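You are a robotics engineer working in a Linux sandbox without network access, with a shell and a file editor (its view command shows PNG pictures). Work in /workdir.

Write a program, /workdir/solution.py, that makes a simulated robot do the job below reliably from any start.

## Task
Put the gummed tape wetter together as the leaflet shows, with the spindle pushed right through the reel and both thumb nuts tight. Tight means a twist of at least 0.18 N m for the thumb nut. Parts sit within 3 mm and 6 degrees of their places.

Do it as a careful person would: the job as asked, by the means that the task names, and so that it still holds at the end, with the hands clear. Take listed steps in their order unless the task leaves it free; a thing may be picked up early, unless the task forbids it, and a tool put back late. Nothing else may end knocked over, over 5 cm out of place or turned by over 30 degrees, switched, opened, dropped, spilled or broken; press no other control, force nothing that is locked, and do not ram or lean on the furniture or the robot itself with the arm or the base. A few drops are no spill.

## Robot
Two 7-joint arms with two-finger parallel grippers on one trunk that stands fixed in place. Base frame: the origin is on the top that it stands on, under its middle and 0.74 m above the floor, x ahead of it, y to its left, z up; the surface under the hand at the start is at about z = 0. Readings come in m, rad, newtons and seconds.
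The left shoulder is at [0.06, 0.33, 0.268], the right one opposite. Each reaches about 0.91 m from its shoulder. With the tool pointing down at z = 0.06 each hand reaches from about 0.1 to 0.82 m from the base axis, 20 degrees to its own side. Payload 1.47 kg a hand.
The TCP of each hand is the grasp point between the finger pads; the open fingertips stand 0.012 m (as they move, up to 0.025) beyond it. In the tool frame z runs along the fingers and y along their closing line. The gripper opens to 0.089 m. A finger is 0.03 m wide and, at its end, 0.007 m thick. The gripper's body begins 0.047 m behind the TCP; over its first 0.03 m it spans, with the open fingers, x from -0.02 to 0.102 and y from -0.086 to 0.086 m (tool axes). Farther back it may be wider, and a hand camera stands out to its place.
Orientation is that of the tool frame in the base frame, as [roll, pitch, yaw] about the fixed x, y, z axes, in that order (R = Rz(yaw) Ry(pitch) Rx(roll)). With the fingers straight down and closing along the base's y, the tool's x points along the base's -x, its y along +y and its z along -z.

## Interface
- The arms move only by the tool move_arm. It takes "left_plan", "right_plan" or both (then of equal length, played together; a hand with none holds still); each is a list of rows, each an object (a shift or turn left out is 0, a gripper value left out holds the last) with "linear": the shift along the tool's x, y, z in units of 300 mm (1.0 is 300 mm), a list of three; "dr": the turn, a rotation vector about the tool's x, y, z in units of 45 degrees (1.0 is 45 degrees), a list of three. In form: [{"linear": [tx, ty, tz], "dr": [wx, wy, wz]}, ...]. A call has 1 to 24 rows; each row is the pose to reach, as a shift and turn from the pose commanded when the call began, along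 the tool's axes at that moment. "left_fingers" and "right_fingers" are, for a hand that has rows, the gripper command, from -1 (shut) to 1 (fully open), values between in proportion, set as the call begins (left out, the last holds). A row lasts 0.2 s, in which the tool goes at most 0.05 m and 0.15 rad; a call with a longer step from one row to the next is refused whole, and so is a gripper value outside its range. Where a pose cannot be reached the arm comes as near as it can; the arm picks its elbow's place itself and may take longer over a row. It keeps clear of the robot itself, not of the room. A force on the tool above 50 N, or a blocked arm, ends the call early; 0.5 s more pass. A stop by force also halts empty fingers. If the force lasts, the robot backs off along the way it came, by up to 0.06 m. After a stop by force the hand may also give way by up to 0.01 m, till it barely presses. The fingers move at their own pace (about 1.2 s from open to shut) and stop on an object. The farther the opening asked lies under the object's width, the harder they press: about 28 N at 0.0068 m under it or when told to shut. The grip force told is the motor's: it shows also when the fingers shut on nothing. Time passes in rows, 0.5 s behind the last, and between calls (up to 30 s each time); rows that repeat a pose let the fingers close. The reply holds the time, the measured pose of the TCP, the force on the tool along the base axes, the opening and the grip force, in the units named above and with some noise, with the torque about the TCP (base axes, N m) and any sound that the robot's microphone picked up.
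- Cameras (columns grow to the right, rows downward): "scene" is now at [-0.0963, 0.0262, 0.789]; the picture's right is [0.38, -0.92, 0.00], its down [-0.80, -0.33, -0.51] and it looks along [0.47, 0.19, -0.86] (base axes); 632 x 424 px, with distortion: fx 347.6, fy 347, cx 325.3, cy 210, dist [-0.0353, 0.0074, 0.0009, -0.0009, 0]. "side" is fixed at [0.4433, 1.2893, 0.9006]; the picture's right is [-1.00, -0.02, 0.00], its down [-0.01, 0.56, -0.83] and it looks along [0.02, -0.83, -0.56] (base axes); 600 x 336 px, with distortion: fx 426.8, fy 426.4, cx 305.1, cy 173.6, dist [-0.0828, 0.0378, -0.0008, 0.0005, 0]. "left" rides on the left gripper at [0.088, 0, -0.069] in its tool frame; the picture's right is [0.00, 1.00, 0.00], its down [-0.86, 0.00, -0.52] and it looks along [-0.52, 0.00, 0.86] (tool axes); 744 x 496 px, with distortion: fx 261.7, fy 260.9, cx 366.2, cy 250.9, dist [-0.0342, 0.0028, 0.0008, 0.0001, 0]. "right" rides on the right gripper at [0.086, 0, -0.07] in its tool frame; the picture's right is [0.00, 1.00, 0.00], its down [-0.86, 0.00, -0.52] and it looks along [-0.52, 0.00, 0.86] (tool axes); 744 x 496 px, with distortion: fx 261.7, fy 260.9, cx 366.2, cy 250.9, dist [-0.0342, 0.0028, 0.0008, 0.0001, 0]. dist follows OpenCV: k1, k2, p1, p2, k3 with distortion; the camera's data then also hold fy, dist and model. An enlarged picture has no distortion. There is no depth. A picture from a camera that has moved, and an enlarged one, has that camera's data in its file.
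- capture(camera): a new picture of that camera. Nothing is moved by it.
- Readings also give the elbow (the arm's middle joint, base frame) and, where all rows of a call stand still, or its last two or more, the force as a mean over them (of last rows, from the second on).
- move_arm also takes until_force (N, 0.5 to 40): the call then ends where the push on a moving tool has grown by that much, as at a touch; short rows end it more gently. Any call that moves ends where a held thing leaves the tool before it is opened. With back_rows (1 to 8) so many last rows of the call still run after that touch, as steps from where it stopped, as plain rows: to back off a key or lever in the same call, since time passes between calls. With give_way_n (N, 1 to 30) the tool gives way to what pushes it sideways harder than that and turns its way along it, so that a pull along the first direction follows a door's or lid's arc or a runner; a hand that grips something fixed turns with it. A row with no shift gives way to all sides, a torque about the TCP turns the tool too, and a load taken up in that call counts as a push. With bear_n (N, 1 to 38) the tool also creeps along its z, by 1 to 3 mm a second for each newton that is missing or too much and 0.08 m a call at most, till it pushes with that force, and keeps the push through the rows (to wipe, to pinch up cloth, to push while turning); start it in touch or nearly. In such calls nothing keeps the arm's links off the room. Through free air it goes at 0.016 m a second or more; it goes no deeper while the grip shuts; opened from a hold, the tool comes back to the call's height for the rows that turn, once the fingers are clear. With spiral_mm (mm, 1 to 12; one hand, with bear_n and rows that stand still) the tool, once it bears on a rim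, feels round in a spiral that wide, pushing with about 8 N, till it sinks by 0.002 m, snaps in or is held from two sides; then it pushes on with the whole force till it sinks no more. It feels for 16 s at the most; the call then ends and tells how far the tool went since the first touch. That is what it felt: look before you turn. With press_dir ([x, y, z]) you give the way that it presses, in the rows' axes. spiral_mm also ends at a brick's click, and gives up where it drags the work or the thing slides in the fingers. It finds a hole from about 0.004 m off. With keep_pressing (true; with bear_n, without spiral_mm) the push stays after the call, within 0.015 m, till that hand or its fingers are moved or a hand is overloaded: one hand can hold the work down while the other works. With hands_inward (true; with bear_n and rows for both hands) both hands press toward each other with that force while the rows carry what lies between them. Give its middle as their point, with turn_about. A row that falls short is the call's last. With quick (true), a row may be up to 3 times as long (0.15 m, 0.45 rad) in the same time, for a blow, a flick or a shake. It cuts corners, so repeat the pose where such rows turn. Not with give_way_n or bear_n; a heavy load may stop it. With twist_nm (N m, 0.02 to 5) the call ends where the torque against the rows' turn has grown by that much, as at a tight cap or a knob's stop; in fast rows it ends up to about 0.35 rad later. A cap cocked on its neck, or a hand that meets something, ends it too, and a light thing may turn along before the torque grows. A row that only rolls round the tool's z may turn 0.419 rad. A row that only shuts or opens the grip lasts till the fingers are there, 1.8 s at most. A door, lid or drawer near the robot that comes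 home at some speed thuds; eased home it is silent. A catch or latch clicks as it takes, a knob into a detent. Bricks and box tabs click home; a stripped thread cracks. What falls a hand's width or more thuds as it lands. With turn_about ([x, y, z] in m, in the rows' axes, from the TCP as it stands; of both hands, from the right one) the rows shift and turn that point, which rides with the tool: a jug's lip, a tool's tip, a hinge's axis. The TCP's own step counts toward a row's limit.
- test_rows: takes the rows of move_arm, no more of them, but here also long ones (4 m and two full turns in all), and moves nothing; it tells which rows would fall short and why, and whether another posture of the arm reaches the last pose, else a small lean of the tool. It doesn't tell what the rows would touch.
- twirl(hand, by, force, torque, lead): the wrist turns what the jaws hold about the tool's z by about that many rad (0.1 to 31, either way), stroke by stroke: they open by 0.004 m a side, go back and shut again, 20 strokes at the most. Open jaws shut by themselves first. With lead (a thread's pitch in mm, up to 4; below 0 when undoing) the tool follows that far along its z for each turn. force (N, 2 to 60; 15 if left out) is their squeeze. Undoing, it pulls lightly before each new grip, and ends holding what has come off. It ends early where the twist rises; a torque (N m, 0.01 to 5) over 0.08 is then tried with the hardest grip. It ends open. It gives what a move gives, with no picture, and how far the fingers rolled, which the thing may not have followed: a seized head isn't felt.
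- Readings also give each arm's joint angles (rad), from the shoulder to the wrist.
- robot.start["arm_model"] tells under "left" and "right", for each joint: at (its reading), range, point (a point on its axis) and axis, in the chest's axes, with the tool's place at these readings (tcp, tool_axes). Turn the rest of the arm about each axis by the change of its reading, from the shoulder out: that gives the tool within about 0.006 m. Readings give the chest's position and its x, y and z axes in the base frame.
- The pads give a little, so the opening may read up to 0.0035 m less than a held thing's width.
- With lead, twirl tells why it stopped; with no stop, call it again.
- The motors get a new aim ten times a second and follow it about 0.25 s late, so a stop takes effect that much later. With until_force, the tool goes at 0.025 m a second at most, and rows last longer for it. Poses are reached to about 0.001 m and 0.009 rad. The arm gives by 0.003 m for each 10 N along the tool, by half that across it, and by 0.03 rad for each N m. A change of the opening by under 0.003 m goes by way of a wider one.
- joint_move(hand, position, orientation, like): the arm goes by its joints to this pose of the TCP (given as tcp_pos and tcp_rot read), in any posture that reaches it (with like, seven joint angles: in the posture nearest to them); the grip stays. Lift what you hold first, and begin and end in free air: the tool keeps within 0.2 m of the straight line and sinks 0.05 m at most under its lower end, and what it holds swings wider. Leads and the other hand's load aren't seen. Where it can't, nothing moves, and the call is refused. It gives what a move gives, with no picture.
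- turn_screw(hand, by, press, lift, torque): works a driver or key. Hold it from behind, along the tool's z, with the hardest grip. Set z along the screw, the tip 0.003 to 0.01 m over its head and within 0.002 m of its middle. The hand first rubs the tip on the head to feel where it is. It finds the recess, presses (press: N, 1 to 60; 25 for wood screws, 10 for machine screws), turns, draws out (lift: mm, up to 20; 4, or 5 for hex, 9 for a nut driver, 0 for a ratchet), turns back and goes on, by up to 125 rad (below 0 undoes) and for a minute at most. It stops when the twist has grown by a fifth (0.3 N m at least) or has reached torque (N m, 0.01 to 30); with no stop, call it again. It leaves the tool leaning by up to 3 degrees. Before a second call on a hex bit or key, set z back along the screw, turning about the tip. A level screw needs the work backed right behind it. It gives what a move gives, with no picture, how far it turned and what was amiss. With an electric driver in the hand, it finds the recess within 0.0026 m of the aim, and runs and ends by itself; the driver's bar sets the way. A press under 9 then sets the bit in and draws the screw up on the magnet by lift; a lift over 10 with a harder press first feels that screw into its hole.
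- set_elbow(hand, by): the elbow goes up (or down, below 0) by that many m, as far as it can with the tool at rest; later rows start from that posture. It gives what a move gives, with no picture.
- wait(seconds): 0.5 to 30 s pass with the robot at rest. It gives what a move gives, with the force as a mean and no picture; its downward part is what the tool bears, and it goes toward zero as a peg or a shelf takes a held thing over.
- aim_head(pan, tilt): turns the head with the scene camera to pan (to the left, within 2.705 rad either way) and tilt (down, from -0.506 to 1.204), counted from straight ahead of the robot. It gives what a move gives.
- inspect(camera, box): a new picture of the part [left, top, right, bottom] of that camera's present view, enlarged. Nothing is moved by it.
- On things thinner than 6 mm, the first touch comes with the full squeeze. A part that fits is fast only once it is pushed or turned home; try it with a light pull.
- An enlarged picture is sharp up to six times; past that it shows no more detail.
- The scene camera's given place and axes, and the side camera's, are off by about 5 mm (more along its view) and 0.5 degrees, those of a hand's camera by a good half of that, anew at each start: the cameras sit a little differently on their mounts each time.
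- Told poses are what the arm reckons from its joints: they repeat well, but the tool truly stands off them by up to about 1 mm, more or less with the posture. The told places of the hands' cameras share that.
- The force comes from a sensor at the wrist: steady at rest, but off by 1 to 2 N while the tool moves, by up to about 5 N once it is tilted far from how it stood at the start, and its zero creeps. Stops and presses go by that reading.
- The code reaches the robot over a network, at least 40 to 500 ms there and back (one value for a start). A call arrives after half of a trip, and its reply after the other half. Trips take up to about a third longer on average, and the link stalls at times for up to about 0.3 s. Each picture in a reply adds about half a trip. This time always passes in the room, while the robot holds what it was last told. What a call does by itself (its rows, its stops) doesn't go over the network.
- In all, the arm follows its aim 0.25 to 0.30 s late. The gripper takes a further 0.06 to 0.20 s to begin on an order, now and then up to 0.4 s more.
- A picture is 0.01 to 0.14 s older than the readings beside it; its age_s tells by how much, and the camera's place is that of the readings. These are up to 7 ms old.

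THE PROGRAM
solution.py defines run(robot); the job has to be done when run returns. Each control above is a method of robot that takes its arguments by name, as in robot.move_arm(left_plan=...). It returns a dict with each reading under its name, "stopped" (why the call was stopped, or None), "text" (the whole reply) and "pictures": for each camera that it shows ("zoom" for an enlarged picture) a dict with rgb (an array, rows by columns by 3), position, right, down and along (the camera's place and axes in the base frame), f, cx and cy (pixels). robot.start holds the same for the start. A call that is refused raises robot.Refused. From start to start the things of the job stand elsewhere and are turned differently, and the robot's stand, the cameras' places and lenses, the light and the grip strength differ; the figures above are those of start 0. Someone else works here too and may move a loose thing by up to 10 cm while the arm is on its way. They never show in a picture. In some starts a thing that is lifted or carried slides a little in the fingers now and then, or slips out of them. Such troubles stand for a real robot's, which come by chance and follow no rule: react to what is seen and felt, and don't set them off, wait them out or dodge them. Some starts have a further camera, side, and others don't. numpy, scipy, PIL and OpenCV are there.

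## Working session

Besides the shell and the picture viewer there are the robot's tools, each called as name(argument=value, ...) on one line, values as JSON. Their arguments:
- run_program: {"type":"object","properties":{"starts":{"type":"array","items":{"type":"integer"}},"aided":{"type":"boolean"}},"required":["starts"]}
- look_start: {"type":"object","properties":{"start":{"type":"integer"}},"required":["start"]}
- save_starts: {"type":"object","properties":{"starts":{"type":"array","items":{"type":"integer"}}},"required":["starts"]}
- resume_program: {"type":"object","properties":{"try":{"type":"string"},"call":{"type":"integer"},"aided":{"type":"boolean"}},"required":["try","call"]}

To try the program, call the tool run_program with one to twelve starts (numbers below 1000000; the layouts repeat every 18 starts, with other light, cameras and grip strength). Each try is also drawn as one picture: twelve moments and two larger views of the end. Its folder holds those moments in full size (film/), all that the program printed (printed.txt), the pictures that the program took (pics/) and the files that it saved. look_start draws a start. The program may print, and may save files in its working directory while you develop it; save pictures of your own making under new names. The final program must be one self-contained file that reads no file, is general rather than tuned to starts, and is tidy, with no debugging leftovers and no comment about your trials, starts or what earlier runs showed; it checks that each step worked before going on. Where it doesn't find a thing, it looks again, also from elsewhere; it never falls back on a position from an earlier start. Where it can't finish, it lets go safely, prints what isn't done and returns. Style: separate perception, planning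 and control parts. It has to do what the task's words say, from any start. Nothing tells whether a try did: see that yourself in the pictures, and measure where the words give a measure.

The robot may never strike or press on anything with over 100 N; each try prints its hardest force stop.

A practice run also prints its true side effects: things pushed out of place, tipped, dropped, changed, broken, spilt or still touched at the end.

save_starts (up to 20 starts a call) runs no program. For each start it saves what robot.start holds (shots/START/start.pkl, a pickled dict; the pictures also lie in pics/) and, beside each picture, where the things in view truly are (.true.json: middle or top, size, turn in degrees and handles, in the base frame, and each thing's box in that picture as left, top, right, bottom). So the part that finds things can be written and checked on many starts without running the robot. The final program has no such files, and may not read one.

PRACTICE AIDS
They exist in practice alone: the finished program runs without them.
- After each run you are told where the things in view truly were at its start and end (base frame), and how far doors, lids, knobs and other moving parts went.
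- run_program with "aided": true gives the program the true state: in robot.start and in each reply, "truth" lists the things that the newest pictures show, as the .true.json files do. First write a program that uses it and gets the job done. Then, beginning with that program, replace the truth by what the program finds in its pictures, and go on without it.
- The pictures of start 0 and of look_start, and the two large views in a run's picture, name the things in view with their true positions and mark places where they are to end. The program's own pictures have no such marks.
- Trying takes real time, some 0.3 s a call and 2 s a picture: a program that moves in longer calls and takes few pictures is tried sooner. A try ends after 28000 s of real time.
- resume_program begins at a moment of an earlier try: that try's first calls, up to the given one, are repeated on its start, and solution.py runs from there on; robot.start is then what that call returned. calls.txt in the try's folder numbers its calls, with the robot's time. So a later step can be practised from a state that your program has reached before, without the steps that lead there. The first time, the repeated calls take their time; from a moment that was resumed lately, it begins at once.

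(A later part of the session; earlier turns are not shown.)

View /workdir/tmp/m.png

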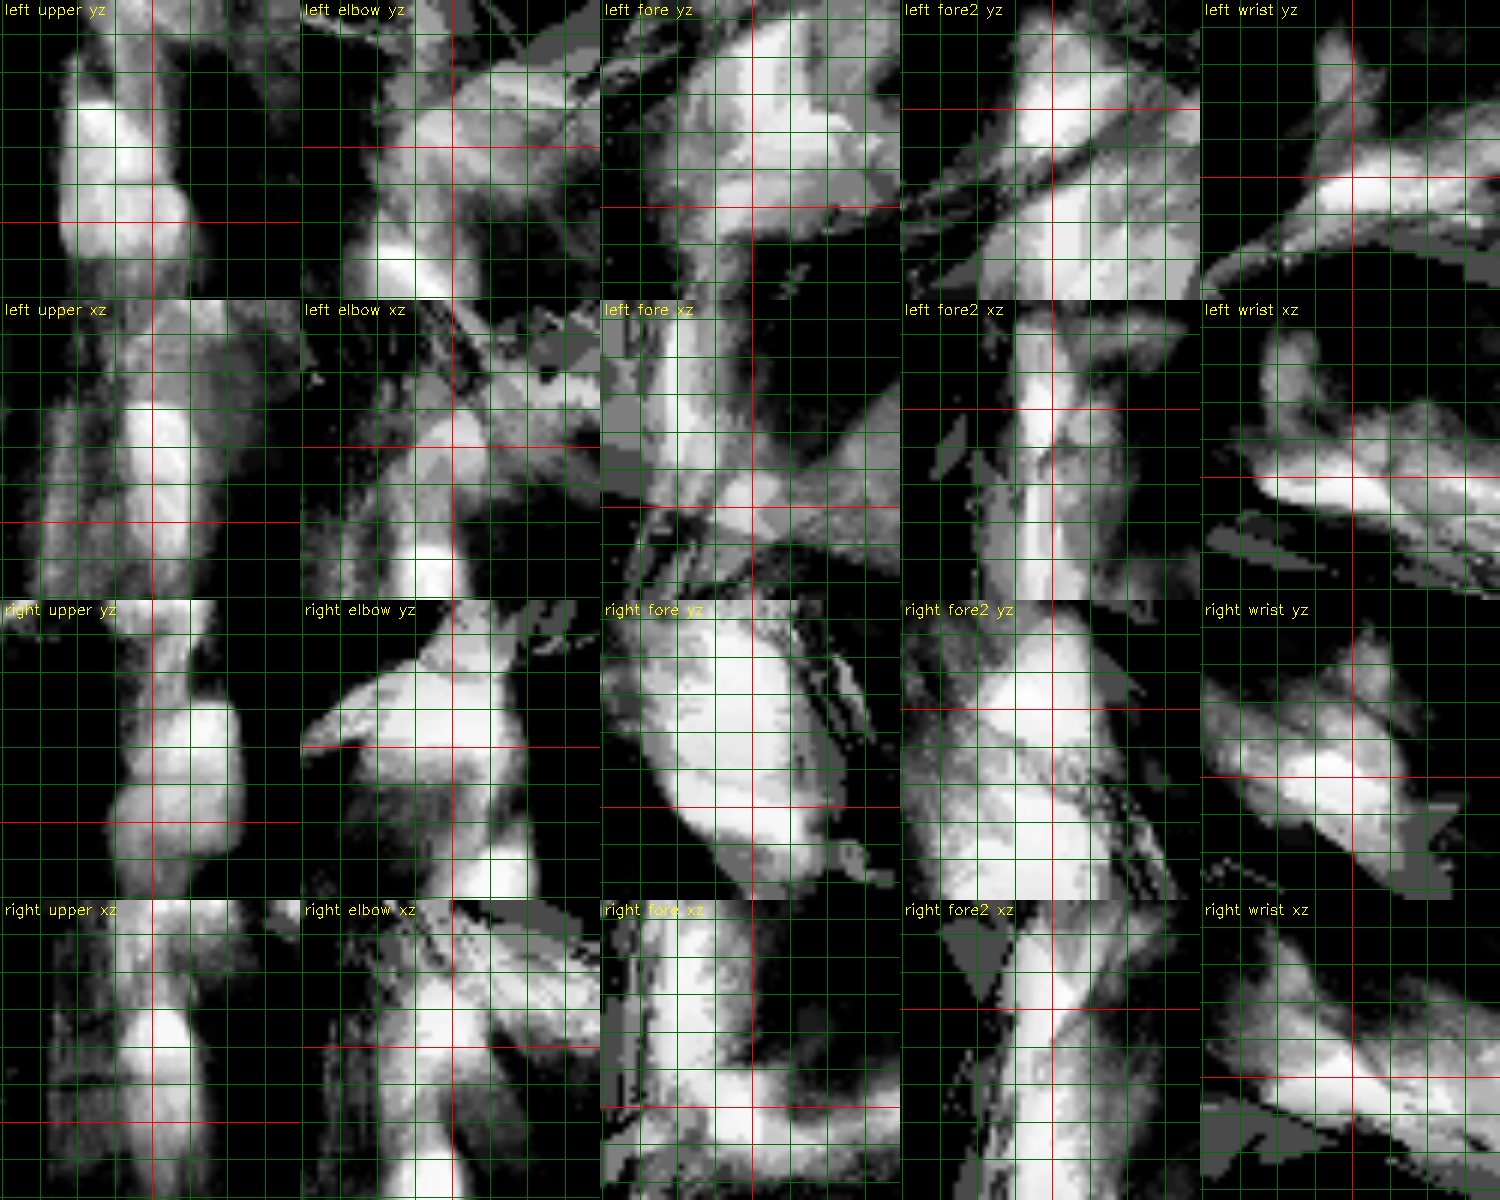

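```bash
cd /workdir; ls; ls src dev; wc -l src/*; cat build.sh; cat src/0_head.py src/1_shapes.py
```

```text
build.sh
dev
pics
runs
shots
solution.py
src
start0
tmp
dev:
lib.py
meas1.py
meas2.py
meas3.py
meas4.py
meas5.py
mont.py
t1.py
t2.py
t3.py
t4.py
t5.py
t6.py
t7.py
t8.py
truth.py
util.py
x_base.py
x_dev.py
x_head.py
x_tw.py

src:
0_head.py
1_shapes.py
2_fit.py
3_find.py
4_plan.py
5_body.py
6_job.py
  164 src/0_head.py
  198 src/1_shapes.py
  183 src/2_fit.py
  100 src/3_find.py
  389 src/4_plan.py
  100 src/5_body.py
  174 src/6_job.py
 1308 total
#!/bin/bash
# build.sh [final | VERBOSE SAVE [extra files]]
cd /workdir
cat src/*.py > solution.py
if [ "$1" != final ]; then echo -e "\nVERBOSE=${1:-1}\nSAVE=${2:-1}" >> solution.py; cat dev/x_dev.py "${@:3}" >> solution.py; fi
python -c "import ast;ast.parse(open('solution.py').read())" && wc -l solution.py
"""Puts the gummed tape wetter together as its leaflet shows.

The file has five parts: geometry, the shapes of things, perception, planning and control.
Poses are 4 x 4 matrices in the base frame, lengths are in metres, except that shapes are
drawn in millimetres.
"""
from contextlib import suppress
from dataclasses import dataclass
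from functools import lru_cache
from itertools import islice, product

import cv2
import numpy as np
from numpy.linalg import inv, norm
from scipy.spatial.transform import Rotation

MM = 0.001
DEG = np.pi / 180
HANDS = ("left", "right")
X, Y, Z = np.eye(3)


class Setback(Exception):
    """A step did not work out; it may be tried again in another way."""


# =============================================================================================
# Geometry
# =============================================================================================

def pose(position=(0, 0, 0), turn=(0, 0, 0)):
    """The pose at a position, turned by a rotation vector."""
    result = np.eye(4)
    result[:3, :3] = cv2.Rodrigues(np.asarray(turn, float))[0]
    result[:3, 3] = position
    return result


def turned(axis, angle):
    return pose(turn=np.asarray(axis) * angle)


def shifted(place, by):
    """A pose moved along the base axes."""
    return pose(by) @ place


def apply(place, points):
    return np.asarray(points) @ place[:3, :3].T + place[:3, 3]


def rotvec(place):
    return Rotation.from_matrix(place[:3, :3]).as_rotvec()


def yaw_of(place):
    return np.arctan2(-place[0, 1], place[1, 1])


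def unit(vectors):
    return vectors / (norm(vectors, axis=-1, keepdims=True) + 1e-12)


def angle_between(a, b):
    return np.arccos(np.clip(unit(a) @ unit(b), -1, 1))


def apart(a, b):
    return norm(a[:3, 3] - b[:3, 3])


def grid(*axes):
    """All combinations of the given values, one to a row."""
    return np.stack(np.meshgrid(*axes, indexing="ij"), -1).reshape(-1, len(axes)).astype(float)


class Shape:
    """A rigid body: convex solids that hide and obstruct, and the edges that pictures show of it."""

    def __init__(self):
        self.normals, self.offsets, self.firsts = np.zeros((0, 3)), np.zeros(0), []
        self.corners = []
        self.edges = np.zeros((0, 2, 3))
        self.cones = []

    def solid(self, normals, offsets, corners):
        self.firsts.append(len(self.offsets))
        self.normals = np.vstack([self.normals, normals])
        self.offsets = np.r_[self.offsets, np.asarray(offsets) * MM]
        self.corners.append(np.asarray(corners) * MM)
        return self

    def line(self, points, closed=False):
        points = np.asarray(points, float) * MM
        edges = np.stack([points, np.roll(points, -1, 0)], 1)
        self.edges = np.vstack([self.edges, edges if closed else edges[:-1]])
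        return self

    def ring(self, centre, radius, axis, sides=24):
        angles = np.arange(sides) * 2 * np.pi / sides
        across = np.cross(axis, X)
        return self.line(centre + radius * (np.outer(np.cos(angles), X) + np.outer(np.sin(angles), across)), True)

    def box(self, xs, ys, zs, edges=True):
        low, high = np.sort([xs, ys, zs], 1).T
        if edges:
            plan = [(xs[0], ys[0]), (xs[1], ys[0]), (xs[1], ys[1]), (xs[0], ys[1])]
            for z in zs:
                self.line([(x, y, z) for x, y in plan], True)
            for x, y in plan:
                self.line([(x, y, z) for z in zs])
        return self.solid(np.vstack([np.eye(3), -np.eye(3)]), np.r_[high, -low], grid(xs, ys, zs))

    def revolve(self, profile, centre=(0, 0, 0), axis=Y, sides=24):
        """A turned body from (station along the axis, radius) pairs."""
        centre = np.asarray(centre, float)
        angles = np.arange(sides) * 2 * np.pi / sides
        radial = np.outer(np.cos(angles), X) + np.outer(np.sin(angles), np.cross(axis, X))
        for station, radius in profile:
            self.ring(centre + station * axis, radius, axis, sides)
        for (s0, r0), (s1, r1) in zip(profile, profile[1:]):
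            if s1 > s0:
                ends = centre + s0 * axis, centre + s1 * axis
                rims = ends[0] + r0 * radial, ends[1] + r1 * radial
                normals = unit(radial - axis * (r1 - r0) / (s1 - s0))
                offsets = np.r_[(normals * rims[0]).sum(1), -ends[0] @ axis, ends[1] @ axis]
                self.solid(np.vstack([normals, -axis, axis]), offsets, np.vstack(rims))
                self.cones.append((ends[0] * MM, r0 * MM, ends[1] * MM, r1 * MM))
        return self

    def outline(self, eye, step):
        """Points on the edges and on the limbs of turned surfaces, with their directions."""
        edges = [self.edges]
        for start, r0, end, r1 in self.cones:
            axis = unit(end - start)
            along = (eye - start) @ axis
            outward = eye - start - along * axis
            cosine = (r0 + (r1 - r0) * along / norm(end - start)) / (norm(outward) + 1e-9)
            if abs(cosine) < 1:
                for sine in np.sqrt(1 - cosine ** 2) * np.array([-1, 1]):
                    radial = cosine * unit(outward) + sine * np.cross(axis, unit(outward))
                    edges.append([[start + r0 * radial, end + r1 * radial]])
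        edges = np.vstack(edges)
        spans = edges[:, 1] - edges[:, 0]
        ends = np.cumsum(norm(spans, axis=1))
        stations = np.arange(step / 2, ends[-1], step)
        index = np.searchsorted(ends, stations)
        directions = unit(spans[index])
        return edges[index, 1] - directions * (ends[index] - stations)[:, None], directions

    def hides(self, points, eye, grow=0.0):
        """Which points lie behind or inside a solid, seen from the eye."""
        closing = (eye - points) @ self.normals.T + 1e-12
        crossing = (self.offsets + grow - points @ self.normals.T) / closing
        enter = np.maximum.reduceat(np.where(closing < 0, crossing, 0), self.firsts, 1)
        leave = np.minimum.reduceat(np.where(closing > 0, crossing, 1), self.firsts, 1)
        return (np.maximum(enter, 0) < np.minimum(leave, 1)).any(1)

    def distance(self, points):
        """A lower bound of each point's distance from the body, negative inside it."""
        return np.maximum.reduceat(points @ self.normals.T - self.offsets, self.firsts, 1).min(1)

    def hull_points(self):
        return np.vstack(self.corners)


# =============================================================================================
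# The shapes of things (millimetres)
# =============================================================================================
# The frame's origin lies under its middle, with x from the reel toward the tear bar. The parts
# have their origins in their middles, and whatever is round has its axis along y.

REEL_X, BORE_Z, CHEEK_Y = -110.2, 75.0, 14.0
SLOTS = ((-12.0, 55.6), (40.0, 37.7), (92.0, 55.6))
FLOOR_Z, WALL_Z = 12.0, 85.6
BED_X, BED_Z, STUD_Y, STUD_Z = 147.0, 49.5, 31.0, 65.0
SHOULDER_Y, AXLE_R = 2.6, 3.8


def frame_shape():
    shape = Shape().box((-174.6, 174.6), (-49.6, 49.6), (0.5, FLOOR_Z))
    shape.box((BED_X - 9.8, BED_X + 9.8), (-18, 18), (FLOOR_Z, 47.4))
    profile = [(-32, FLOOR_Z), (-32, WALL_Z - 3.5), (-28.5, WALL_Z)]
    for x, z in SLOTS:
        profile += [(x - 8.1, WALL_Z), (x - 4.55, WALL_Z - 3.5), (x - 4.55, z),
                    (x + 4.55, z), (x + 4.55, WALL_Z - 3.5), (x + 8.1, WALL_Z)]
    profile += [(104.3, WALL_Z), (107.8, WALL_Z - 3.5), (107.8, FLOOR_Z)]
    cheek = [(-26, FLOOR_Z), (-26, 92), (-24.8, 94.8), (-22, 96), (22, 96), (24.8, 94.8), (26, 92), (26, FLOOR_Z)]
    for side in (-1, 1):
        for y in (10 * side, CHEEK_Y * side):
            shape.line([(REEL_X + x, y, z) for x, z in cheek], True)
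            shape.ring((REEL_X, y, BORE_Z), 9.8, Y)
        shape.box((REEL_X - 26, REEL_X + 26), (10 * side, CHEEK_Y * side), (0, 96), False)
        shape.box((REEL_X + 31.2 * side, REEL_X + 42.8 * side), (-9.7, 9.7), (FLOOR_Z, 19.4))
        wall = 23.4 * side, 28.2 * side
        for y in wall:
            shape.line([(x, y, z) for x, z in profile], True)
        start = -32
        for x, z in SLOTS:
            shape.box((start, x - 4.55), wall, (0, WALL_Z), False).box((x - 6, x + 6), wall, (0, z), False)
            start = x + 4.55
        shape.box((start, 107.8), wall, (0, WALL_Z), False)
        shape.box((BED_X - 11.7, BED_X + 11.7), (18.2 * side, 43.8 * side), (FLOOR_Z, BED_Z))
        shape.revolve([(BED_Z, 3), (STUD_Z - 1, 3), (STUD_Z, 2)], (BED_X, STUD_Y * side, 0), Z, 12)
    return shape


def roller_shape(radius):
    half = [(16.3, radius), (17, radius - 0.7), (17, 6), (20.5, 6), (22.4, AXLE_R), (34, AXLE_R)]
    return Shape().revolve([(-y, r) for y, r in half[::-1]] + half)


def reel_shape():
    return Shape().revolve([(-8, 60), (8, 60)], sides=64).ring((0, -8, 0), 11.2, Y).ring((0, 8, 0), 11.2, Y)


def spindle_shape():
    return Shape().revolve([(-46, 10.3), (-44, 12.3), (SHOULDER_Y, 12.3), (SHOULDER_Y, 9.3), (35.6, 9.3), (46, 5)])


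def trough_shape():
    shape = Shape().box((-27, 27), (-21.5, 21.5), (-11, -9), False)
    for x, y, z in ((27.9, 22.5, 10.3), (25.4, 20, 10.3), (27.9, 22.5, -10)):
        shape.line([(sx * (x - a), sy * (y - 3 + a), z) for sx, sy, cuts in
                    ((1, 1, (0, 3)), (-1, 1, (3, 0)), (-1, -1, (0, 3)), (1, -1, (3, 0))) for a in cuts], True)
    for side in (-1, 1):
        shape.box((25.4 * side, 27.9 * side), (-20, 20), (-10, 10.3), False)
        shape.box((-25.4, 25.4), (20 * side, 22.5 * side), (-10, 10.3), False)
    return shape


def bar_shape():
    shape = Shape().box((-12, 12), (-45, 45), (-4.5, 4.5))
    for y, z in product((-STUD_Y, STUD_Y), (-4.5, 4.5)):
        shape.ring((0, y, z), 3.8, Z)
    return shape


def nut_shape():
    shape = Shape().revolve([(-7.5, 7), (-2.6, 7), (-2.6, 12.6), (7.5, 12.6)], axis=Z)
    shape.edges, shape.cones = shape.edges[:0], []
    for z, radius in ((7.5, 12.85), (7.5, 3.35), (-2.6, 12.85), (-7.5, 3.35)):
        shape.ring((0, 0, z), radius, Z)
    return shape


def leaflet_shape():
    foot, top = (-95, 1), (50, 265)
    corners = [(x, *foot) for x in (-210, 210)] + [(x, *top) for x in (210, -210)]
    front = unit(np.array([0, foot[1] - top[1], top[0] - foot[0]]))
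    shape = Shape().line(corners, True)
    return shape.solid([X, -X, Y, Z, -Z, front], [210, 210, 96.5, 265, 0, front @ corners[0]], corners)


def holder_shape():
    return Shape().box((-95, 95), (-55, 55), (0.5, 8)).box((-60, 10), (10, 18), (8, 40)).box((-60, 10), (-18, -10), (8, 40))


def rack_shape():
    shape = Shape().box((-112, 112), (-35, 35), (0.5, 6))
    return shape.box((-110, 110), (23.5, 30), (6, 36)).box((-110, 110), (-30, -23.5), (6, 36))


def finger_reach(opening):
    """How far the fingertips stand beyond the TCP; the linkage pushes them out as they shut."""
    return 0.012 + 0.055 * (np.sqrt(1 - ((opening / 2 - 0.009) / 0.055) ** 2) - 0.764)


@lru_cache(None)
def hand_shape(opening_mm):
    """The gripper in the tool frame, without its camera."""
    tip = finger_reach(opening_mm * MM) / MM
    shape = Shape().box((-26, 33), (-53, 53), (-80, -46)).box((-38, 38), (-53, 53), (-185, -80))
    shape.box((-58, -30), (-16, 16), (-121, -81))
    for side in (-1, 1):
        def across(near, far):
            return side * (opening_mm / 2 + near), side * (opening_mm / 2 + far)
        shape.box((-15.5, 15.5), across(0, 7.5), (tip - 11, tip))
        shape.box((-16, 16), across(0, 14), (tip - 41, tip - 11))
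        shape.box((-15, 15), across(3, 22), (tip - 53, tip - 41))
        shape.box((-15, 15), across(3, 37), (tip - 63, tip - 53))
        shape.box((-14, 14), across(3, 53 - opening_mm / 9), (tip - 90, tip - 63))
    return shape


CAMERA_BODY = Shape().box((75, 112), (-17, 17), (-100, -62)).box((38, 80), (-7, 7), (-128, -92))
POST = Shape().revolve([(0, 52), (40, 52)], axis=Z).box((-100, 73), (-32, 32), (40, 112))
POLE = np.array([[0, 0, 0.1], [-0.17, 0, 0.75]])
DOWN = np.diag([-1.0, 1.0, -1.0, 1.0])


@dataclass(frozen=True, eq=False)
class Kind:
    """A kind of thing and, for a part, the ways to hold it."""
    name: str
    shape: Shape
    rest: float = 0.0            # height of its origin as it lies on the bench
    width: float = 0.0           # between the fingers
    grip: tuple = (0, 0, 90)     # where it is held: along y, fingertips below the origin, turn in degrees
    shallow: float = 0.0         # by how much the fingertips may stop short of that
    flips: tuple = (0, 180)      # turns about the upright that leave it the same
    rolls: tuple = (0,)          # turns about its axis that are worth trying

    def alike(self):
        """The turns that leave the part the same."""
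        return np.array([turned(Z, flip * DEG) @ turned(Y, roll * DEG) for flip in self.flips for roll in self.rolls])

    def hold(self, pitch, short, height):
        """The tool's pose in the part's frame, leaning by the pitch, with the fingertips off the bench."""
        along, depth, turn = self.grip
        depth = min(depth - short, (height / MM - 2 - 15.5 * np.sin(abs(pitch) * DEG)) / np.cos(pitch * DEG))
        back = depth * MM - finger_reach(self.width)
        return pose(Y * along * MM, Z * turn * DEG) @ DOWN @ turned(Y, pitch * DEG) @ pose(Z * back)


LEANS = (0, -6, 6, -12, 12, -20, 20, -30, 30)
FRAME = Kind("frame", frame_shape())
LEAFLET = Kind("leaflet", leaflet_shape(), flips=(0,))
HOLDER = Kind("reel holder", holder_shape())
RACK = Kind("roller rack", rack_shape())
BUNDLE = Kind("bundle", Shape().box((-119, 119), (-36, 36), (0.5, 32)))
REEL = Kind("reel", reel_shape(), 0.060, 0.016, (0, -33, 0), 5, rolls=LEANS)
SPINDLE = Kind("spindle", spindle_shape(), 0.0125, 0.0246, (-25, 8, 90), 4, (0,), LEANS)
TROUGH = Kind("trough", trough_shape(), 0.011, 0.0555, (0, 2, 90), 4)
WETTING = Kind("wetting roller", roller_shape(20), 0.020, 0.040, (0, 5, 90), 1, rolls=LEANS)
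PRESSURE = Kind("pressure roller", roller_shape(12), 0.012, 0.024, (0, 7, 90), 3, rolls=LEANS)
GUIDE = Kind("guide roller", roller_shape(9), 0.009, 0.018, (0, 6, 90), 2, rolls=LEANS)
BAR = Kind("tear bar", bar_shape(), 0.0045, 0.024, (0, 2.5, 90), 3)
NUT = Kind("thumb nut", nut_shape(), 0.0075, 0.0255, (0, 4, 0), 2, tuple(range(0, 360, 30)))


@dataclass(frozen=True, eq=False)
class Step:
    """A step of the leaflet: a part, where it sits in the frame, and how it gets there."""
    kind: Kind
    at: tuple
    travel: float                # how far it goes in after the first touch is possible
    way_out: tuple = (0, 0, 1)

    def seat(self, frame):
        return frame @ pose(np.array(self.at) * MM)


STEPS = (
    Step(REEL, (REEL_X, 0, FLOOR_Z + 60), 84),
    Step(SPINDLE, (REEL_X, -CHEEK_Y - SHOULDER_Y, BORE_Z), 43.5, (0, -1, 0)),
    Step(TROUGH, (SLOTS[1][0], 0, FLOOR_Z + 11), 74),
    Step(WETTING, (SLOTS[1][0], 0, SLOTS[1][1] + AXLE_R), 50),
    Step(PRESSURE, (SLOTS[1][0], 0, SLOTS[1][1] + AXLE_R + 32), 18),
    Step(GUIDE, (SLOTS[0][0], 0, SLOTS[0][1] + AXLE_R), 32),
    Step(GUIDE, (SLOTS[2][0], 0, SLOTS[2][1] + AXLE_R), 32),
    Step(BAR, (BED_X, 0, BED_Z + 4.5), 15.5),
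    Step(NUT, (BED_X, -STUD_Y, BED_Z + 16.5), 6.5),
    Step(NUT, (BED_X, STUD_Y, BED_Z + 16.5), 6.5),
)


@dataclass(eq=False)
class Thing:
    kind: Kind
    place: np.ndarray
    step: Step = None            # the step that has put it into the frame
```

```bash
cd /workdir; cat src/2_fit.py src/3_find.py
```

```text
# =============================================================================================
# Perception: pictures, and fitting the edges of a shape to them
# =============================================================================================

def camera_pose(data):
    result = pose(data["position"])
    result[:3, :3] = np.column_stack([data["right"], data["down"], data["along"]])
    return result


class Picture:
    """A picture with its camera, and the robot as it stood: the camera's own hand, and balls round the rest."""

    def __init__(self, data, mount=None, tool=None, opening=0.0):
        self.rgb = np.asarray(data["rgb"])
        self.size = np.array(self.rgb.shape[1::-1])
        self.focal = np.array([data["f"], data.get("fy", data["f"])])
        self.centre = np.array([data["cx"], data["cy"]])
        self.dist = np.asarray(data.get("dist", np.zeros(5)), float)
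        self.told = camera_pose(data)
        self.place = self.told if mount is None else self.told @ mount
        self.tool = tool
        self.blockers = [] if tool is None else [(hand_shape(round(opening / MM)), tool)]
        self.balls = np.zeros((0, 4))
        self.levels = []

    @property
    def eye(self):
        return self.place[:3, 3]

    def project(self, points):
        """Pixels and depths of points; whatever lies far out of view gets the pixel (-1, -1)."""
        local = (points - self.eye) @ self.place[:3, :3]
        depth = local[..., 2]
        x, y = local[..., 0] / np.maximum(depth, 1e-6), local[..., 1] / np.maximum(depth, 1e-6)
        k1, k2, p1, p2, k3 = self.dist
        r2 = np.minimum(x * x + y * y, 4.0)
        gain = 1 + r2 * (k1 + r2 * (k2 + r2 * k3))
        bent = np.stack([x * gain + 2 * p1 * x * y + p2 * (r2 + 2 * x * x),
                         y * gain + 2 * p2 * x * y + p1 * (r2 + 2 * y * y)], -1)
        return np.where((r2 < 4.0)[..., None], bent * self.focal + self.centre, -1.0), depth

    def inside(self, pixels, border=0):
        return ((pixels >= border) & (pixels <= self.size - 1 - border)).all(-1)

    def rays(self, pixels):
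        matrix = np.array([[self.focal[0], 0, self.centre[0]], [0, self.focal[1], self.centre[1]], [0, 0, 1]])
        flat = cv2.undistortPoints(np.asarray(pixels, float).reshape(-1, 1, 2), matrix, self.dist)[:, 0]
        return np.c_[flat, np.ones(len(flat))] @ self.place[:3, :3].T

    def on_plane(self, pixels, height):
        rays = self.rays(pixels)
        return self.eye + rays * ((height - self.eye[2]) / np.minimum(rays[:, 2], -1e-3))[:, None]

    def blocked(self, points, others=()):
        result = np.zeros(len(points), bool)
        for shape, place in [*self.blockers, *others]:
            back = inv(place)
            result |= shape.hides(apply(back, points), apply(back, self.eye), 0.8 * MM)
        return result

    def level(self, index):
        """The picture halved so many times, with the dark tones stretched, and the slope of its grain."""
        while len(self.levels) <= index:
            if self.levels:
                image = cv2.pyrDown(self.levels[-1][0])
            else:
                image = cv2.GaussianBlur(np.sqrt(self.rgb.astype(np.float32) / 255 + 0.02), (0, 0), 0.7)
            grain = np.median(norm(image[::4, 2::4] - image[::4, :-2:4], axis=2)) / 2
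            self.levels.append((image, max(grain, 0.0008)))
        return self.levels[index]


@dataclass
class Fit:
    place: np.ndarray
    support: float      # the share of the edges in view that the pictures bear out
    length: float       # how much edge was in view
    mount: np.ndarray   # the correction of the camera's mount, where that was fitted too


def visible_edges(shape, place, picture, others, step):
    """Points on the edges that the picture should show, in the shape's frame, and their directions."""
    eye = apply(inv(place), picture.eye)
    points, directions = shape.outline(eye, step)
    keep = picture.inside(picture.project(apply(place, points))[0], 4)
    keep &= norm(np.cross(directions, unit(points - eye)), axis=1) > 0.3
    points, directions = points[keep], directions[keep]
    if len(points):
        keep = ~shape.hides(points, eye, -0.25 * MM) & ~picture.blocked(apply(place, points), others)
        points, directions = points[keep], directions[keep]
    return points, directions


def seek_edges(picture, points, directions, span):
    """Looks across each edge point, within the span, for the picture's edge.

    Returns the direction in which a shift of the point shows, how far along it the edge lies, and
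    how distinct it is (0 to 1).
    """
    pixels, depth = picture.project(points)
    along = unit(picture.project(points + 1e-4 * directions)[0] - pixels)
    across = np.c_[along[:, 1], -along[:, 0]]
    reach = span * picture.focal[0] / np.median(depth)
    level = int(max(0, np.ceil(np.log2(reach / 9))))
    image, grain = picture.level(level)
    reach = max(reach / 2 ** level, 2.0)
    steps = np.arange(-np.ceil(reach) - 2, np.ceil(reach) + 3)
    profile = 0
    for aside in (-2.25, -0.75, 0.75, 2.25):
        spots = (pixels / 2 ** level + aside * along)[:, None] + steps[:, None] * across[:, None]
        profile = profile + cv2.remap(image, spots.astype(np.float32), None, cv2.INTER_LINEAR,
                                      borderMode=cv2.BORDER_REPLICATE)
    slope = norm(profile[:, 2:] - profile[:, :-2], axis=2) / 8
    before, here, after = slope[:, :-2], slope[:, 1:-1], slope[:, 2:]
    merit = ((here >= before) & (here > after)) * np.sqrt(here) * np.exp(-(steps[2:-2] / reach) ** 2)
    best = np.arange(len(points)), merit.argmax(1)
    nudge = 0.5 * (before[best] - after[best]) / (before[best] - 2 * here[best] + after[best] - 1e-9)
    offset = (steps[2:-2][best[1]] + np.clip(nudge, -0.5, 0.5)) * 2 ** level * depth / picture.focal[0]
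    distinct = np.clip((here[best] / grain - 1.3) / 3, 0, 1) * (merit[best] > 0)
    flat = (pixels - picture.centre) / picture.focal
    return np.c_[across, -(across * flat).sum(1)] @ picture.place[:3, :3].T, offset, distinct


def fit_edges(shape, guess, pictures, slack, spans, others=(), axes=None, mount_slack=(0,) * 6):
    """Moves a shape from the guess till its edges lie on those of the pictures.

    slack: how far the guess may be off, as three shifts and three turns along the given axes (the
    shape's own if left out). spans: how far to look for edges, round by round. With mount_slack the
    mount of the camera that took the pictures is fitted as well.
    """
    axes = (guess if axes is None else axes)[:3, :3]
    scale = np.r_[slack, mount_slack]
    step = np.clip(norm(np.ptp(shape.hull_points(), axis=0)) / 90, 0.7 * MM, 3 * MM)
    cameras = [picture.place for picture in pictures]
    state, place, support, count = np.zeros(12), guess, 0.0, 0
    for span in spans:
        views = [(p, *visible_edges(shape, place, p, others, step)) for p in pictures]
        views = [view for view in views if len(view[1])]
        count = sum(len(view[1]) for view in views)
        if count < 12:
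            support = 0.0
            break
        for _ in range(2):
            rows, offsets, weights, fine = [], [], [], []
            for picture, points, directions in views:
                points = apply(place, points)
                normal, offset, distinct = seek_edges(picture, points, directions @ place[:3, :3].T, span)
                lens = picture.place[:3, :3]
                rows.append(np.c_[normal @ axes, np.cross(points - place[:3, 3], normal) @ axes,
                                  -normal @ lens, -np.cross(points - picture.eye, normal) @ lens] * scale)
                offsets.append(offset)
                weights.append(distinct)
                fine.append(np.maximum(0.9 * norm(points - picture.eye, axis=1) / picture.focal[0], 0.45 * MM))
            rows, offsets, weights, fine = map(np.concatenate, (rows, offsets, weights, fine))
            width = np.maximum(span / 3, fine / 2)
            change = np.zeros(12)
            for _ in range(4):
                pull = weights / (width ** 2 + (offsets - rows @ change) ** 2) / 6
                change = np.linalg.solve(rows.T * pull @ rows + np.eye(12), rows.T * pull @ offsets - state)
            support = np.mean(weights * np.exp(-0.5 * ((offsets - rows @ change) / fine) ** 2))
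            state += change
            shift, turn, *mount = (state * scale).reshape(4, 3)
            place = pose(guess[:3, 3] + axes @ shift, axes @ turn) @ pose(-guess[:3, 3]) @ guess
            for picture, camera in zip(pictures, cameras):
                picture.place = camera @ pose(*mount)
    for picture, camera in zip(pictures, cameras):
        picture.place = camera
    return Fit(place, support, count * step, pose(*(state * scale)[6:].reshape(2, 3)))


WIDE_SPANS = (0.012, 0.008, 0.005, 0.003, 0.0015, 0.001)
FINE_SPANS = (0.004, 0.002, 0.001)


def fit_lying(thing, pictures, others, spans):
    """Fits a thing that lies at a known height; the reel and the spindle may lean a little."""
    lean = {REEL: 0.03, SPINDLE: 0.06}.get(thing.kind, 0.01)
    rise = 0.003 if thing.kind is SPINDLE else 0.0007
    turn = 0.0 if thing.kind is NUT else 0.1
    return fit_edges(thing.kind.shape, thing.place, pictures, (0.008, 0.008, rise, lean, 0, turn), spans, others)


# =============================================================================================
# Perception: finding the bench and the things on it by their colours
# =============================================================================================
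# Colours are judged against the blue bench top, which takes out each camera's cast and exposure.

BENCH, GREY, DARK, LIGHT, RED, WOOD, YELLOW, PAPER = range(8)


def ramp(values, zero, one):
    return np.clip((values - zero) / (one - zero), 0, 1)


def behind_balls(eye, points, balls):
    """Which points are hidden from the eye by one of the balls (x, y, z, radius)."""
    toward = balls[:, :3] - eye
    along = unit(points - eye) @ toward.T
    return ((along > 0) & ((toward ** 2).sum(1) - along ** 2 < balls[:, 3] ** 2)
            & (along < norm(points - eye, axis=1)[:, None] + balls[:, 3])).any(1)


def open_pixels(picture, bodies):
    """Where the picture shows neither the robot nor one of the bodies."""
    width, height = picture.size // 3
    pixels = (grid(range(height), range(width))[:, ::-1] + 0.5) * picture.size / (width, height) - 0.5
    points = picture.on_plane(pixels, 0)
    covered = behind_balls(picture.eye, points, picture.balls)
    for shape, place in [*picture.blockers, (POST, np.eye(4)), *bodies]:
        corners = shape.hull_points()
        ball = np.r_[apply(place, corners.mean(0)), norm(corners - corners.mean(0), axis=1).max() + 0.005]
        inside = norm(ball[:3] - picture.eye) < 1.2 * ball[3]
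        near = np.flatnonzero(inside | behind_balls(picture.eye, points, ball[None]))
        if len(near):
            covered[near] |= shape.hides(apply(inv(place), points[near]), apply(inv(place), picture.eye), 3 * MM)
    return cv2.resize((~covered).reshape(height, width).astype(np.float32), tuple(picture.size))


def tones(picture):
    """Each pixel's warmth, greenness and brightness, as logarithms."""
    red, green, blue = np.log(cv2.GaussianBlur(picture.rgb.astype(np.float32), (0, 0), 0.9) + 8).transpose(2, 0, 1)
    return red - blue, green - (red + blue) / 2, (red + green + blue) / 3


def bench_tone(pictures):
    """The warmth and greenness of the bench top, which is the coolest large thing in view."""
    samples = []
    for picture in pictures:
        warmth, greenness, brightness = tones(picture)
        keep = (open_pixels(picture, []) > 0.9) & (brightness > 3.6) & (brightness < 5.45)
        samples.append(np.c_[warmth[keep], greenness[keep]][::7])
    samples = np.vstack(samples)
    return np.median(samples[samples[:, 0] < np.percentile(samples[:, 0], 4) + 0.12], axis=0)


def colour_classes(picture, tone):
    """How much each pixel belongs to each class of colour."""
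    warmth, greenness, brightness = tones(picture)
    warmth, greenness = warmth - tone[0], greenness - tone[1]
    bench = ramp(warmth, 0.17, 0.09) * ramp(abs(greenness), 0.1, 0.05)
    coarse = cv2.resize(np.dstack([bench * brightness, bench]), None, fx=0.25, fy=0.25, interpolation=cv2.INTER_AREA)
    coarse = cv2.GaussianBlur(coarse, (0, 0), 3) + 0.02 * cv2.GaussianBlur(coarse, (0, 0), 12) + 1e-4 * coarse.mean((0, 1))
    brightness = brightness - cv2.resize(coarse[..., 0] / (coarse[..., 1] + 1e-9), tuple(picture.size))
    grey = ramp(warmth, 0.09, 0.17) * ramp(warmth, 0.58, 0.44) * ramp(abs(greenness), 0.13, 0.08)
    plain = ramp(warmth, 0.58, 0.44)
    dark = np.maximum(grey * ramp(brightness, 0.05, -0.25), plain * ramp(brightness, -0.35, -0.7))
    light = np.maximum(grey * ramp(brightness, -0.1, 0.3), plain * ramp(brightness, 0.25, 0.5))
    red = ramp(greenness, -0.08, -0.18) * ramp(warmth, 0.35, 0.55)
    wood = ramp(warmth, 0.42, 0.56) * ramp(greenness, -0.1, -0.04) * ramp(greenness, 0.17, 0.11)
    yellow = ramp(greenness, 0.1, 0.17) * ramp(warmth, 0.45, 0.7)
    paper = ramp(warmth, 0.15, 0.25) * ramp(warmth, 0.75, 0.6) * ramp(brightness, -0.1, 0.3)
    classes = [bench * (1 - dark) * (1 - light), np.maximum(grey, np.maximum(dark, light)), dark, light, red, wood, yellow, paper]
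    return np.dstack(classes).astype(np.float32)


def find_bench(pictures):
    """The bench top: its pose, with y toward its back, and its half length and half depth."""
    tone = bench_tone(pictures)
    axis = np.arange(-1.3, 1.3, 0.01)
    cells = grid(axis, axis, [0])
    blue = np.zeros(len(cells))
    for picture in pictures:
        pixels, _ = picture.project(cells)
        seen = cv2.blur(colour_classes(picture, tone)[..., BENCH] * open_pixels(picture, []), (3, 3))
        blue = np.maximum(blue, sample(seen, pixels) * picture.inside(pixels))
    blue = cv2.morphologyEx((blue > 0.7).reshape(len(axis), -1).astype(np.uint8), cv2.MORPH_OPEN, np.ones((5, 5)))
    _, patches, stats, _ = cv2.connectedComponentsWithStats(cv2.dilate(blue, np.ones((9, 9))))
    points = cells[(blue * (patches == 1 + stats[1:, cv2.CC_STAT_AREA].argmax())).ravel() > 0]

    def bounds(turn):
        return np.percentile(apply(turned(Z, -turn), points)[:, :2], (0.1, 99.9), axis=0)

    turn = min(np.arange(-180, 0) * DEG, key=lambda turn: np.ptp(bounds(turn), axis=0) @ (1, 1.2))
    low, high = bounds(turn)
    return turned(Z, turn) @ pose((*(low + high) / 2, 0)), (high - low) / 2


def sample(image, pixels):
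    spots = np.resize(pixels.astype(np.float32), (len(pixels) // 1000 + 1, 1000, 2))
    return cv2.remap(image, spots, None, cv2.INTER_LINEAR).reshape(-1, *image.shape[2:])[:len(pixels)]
```

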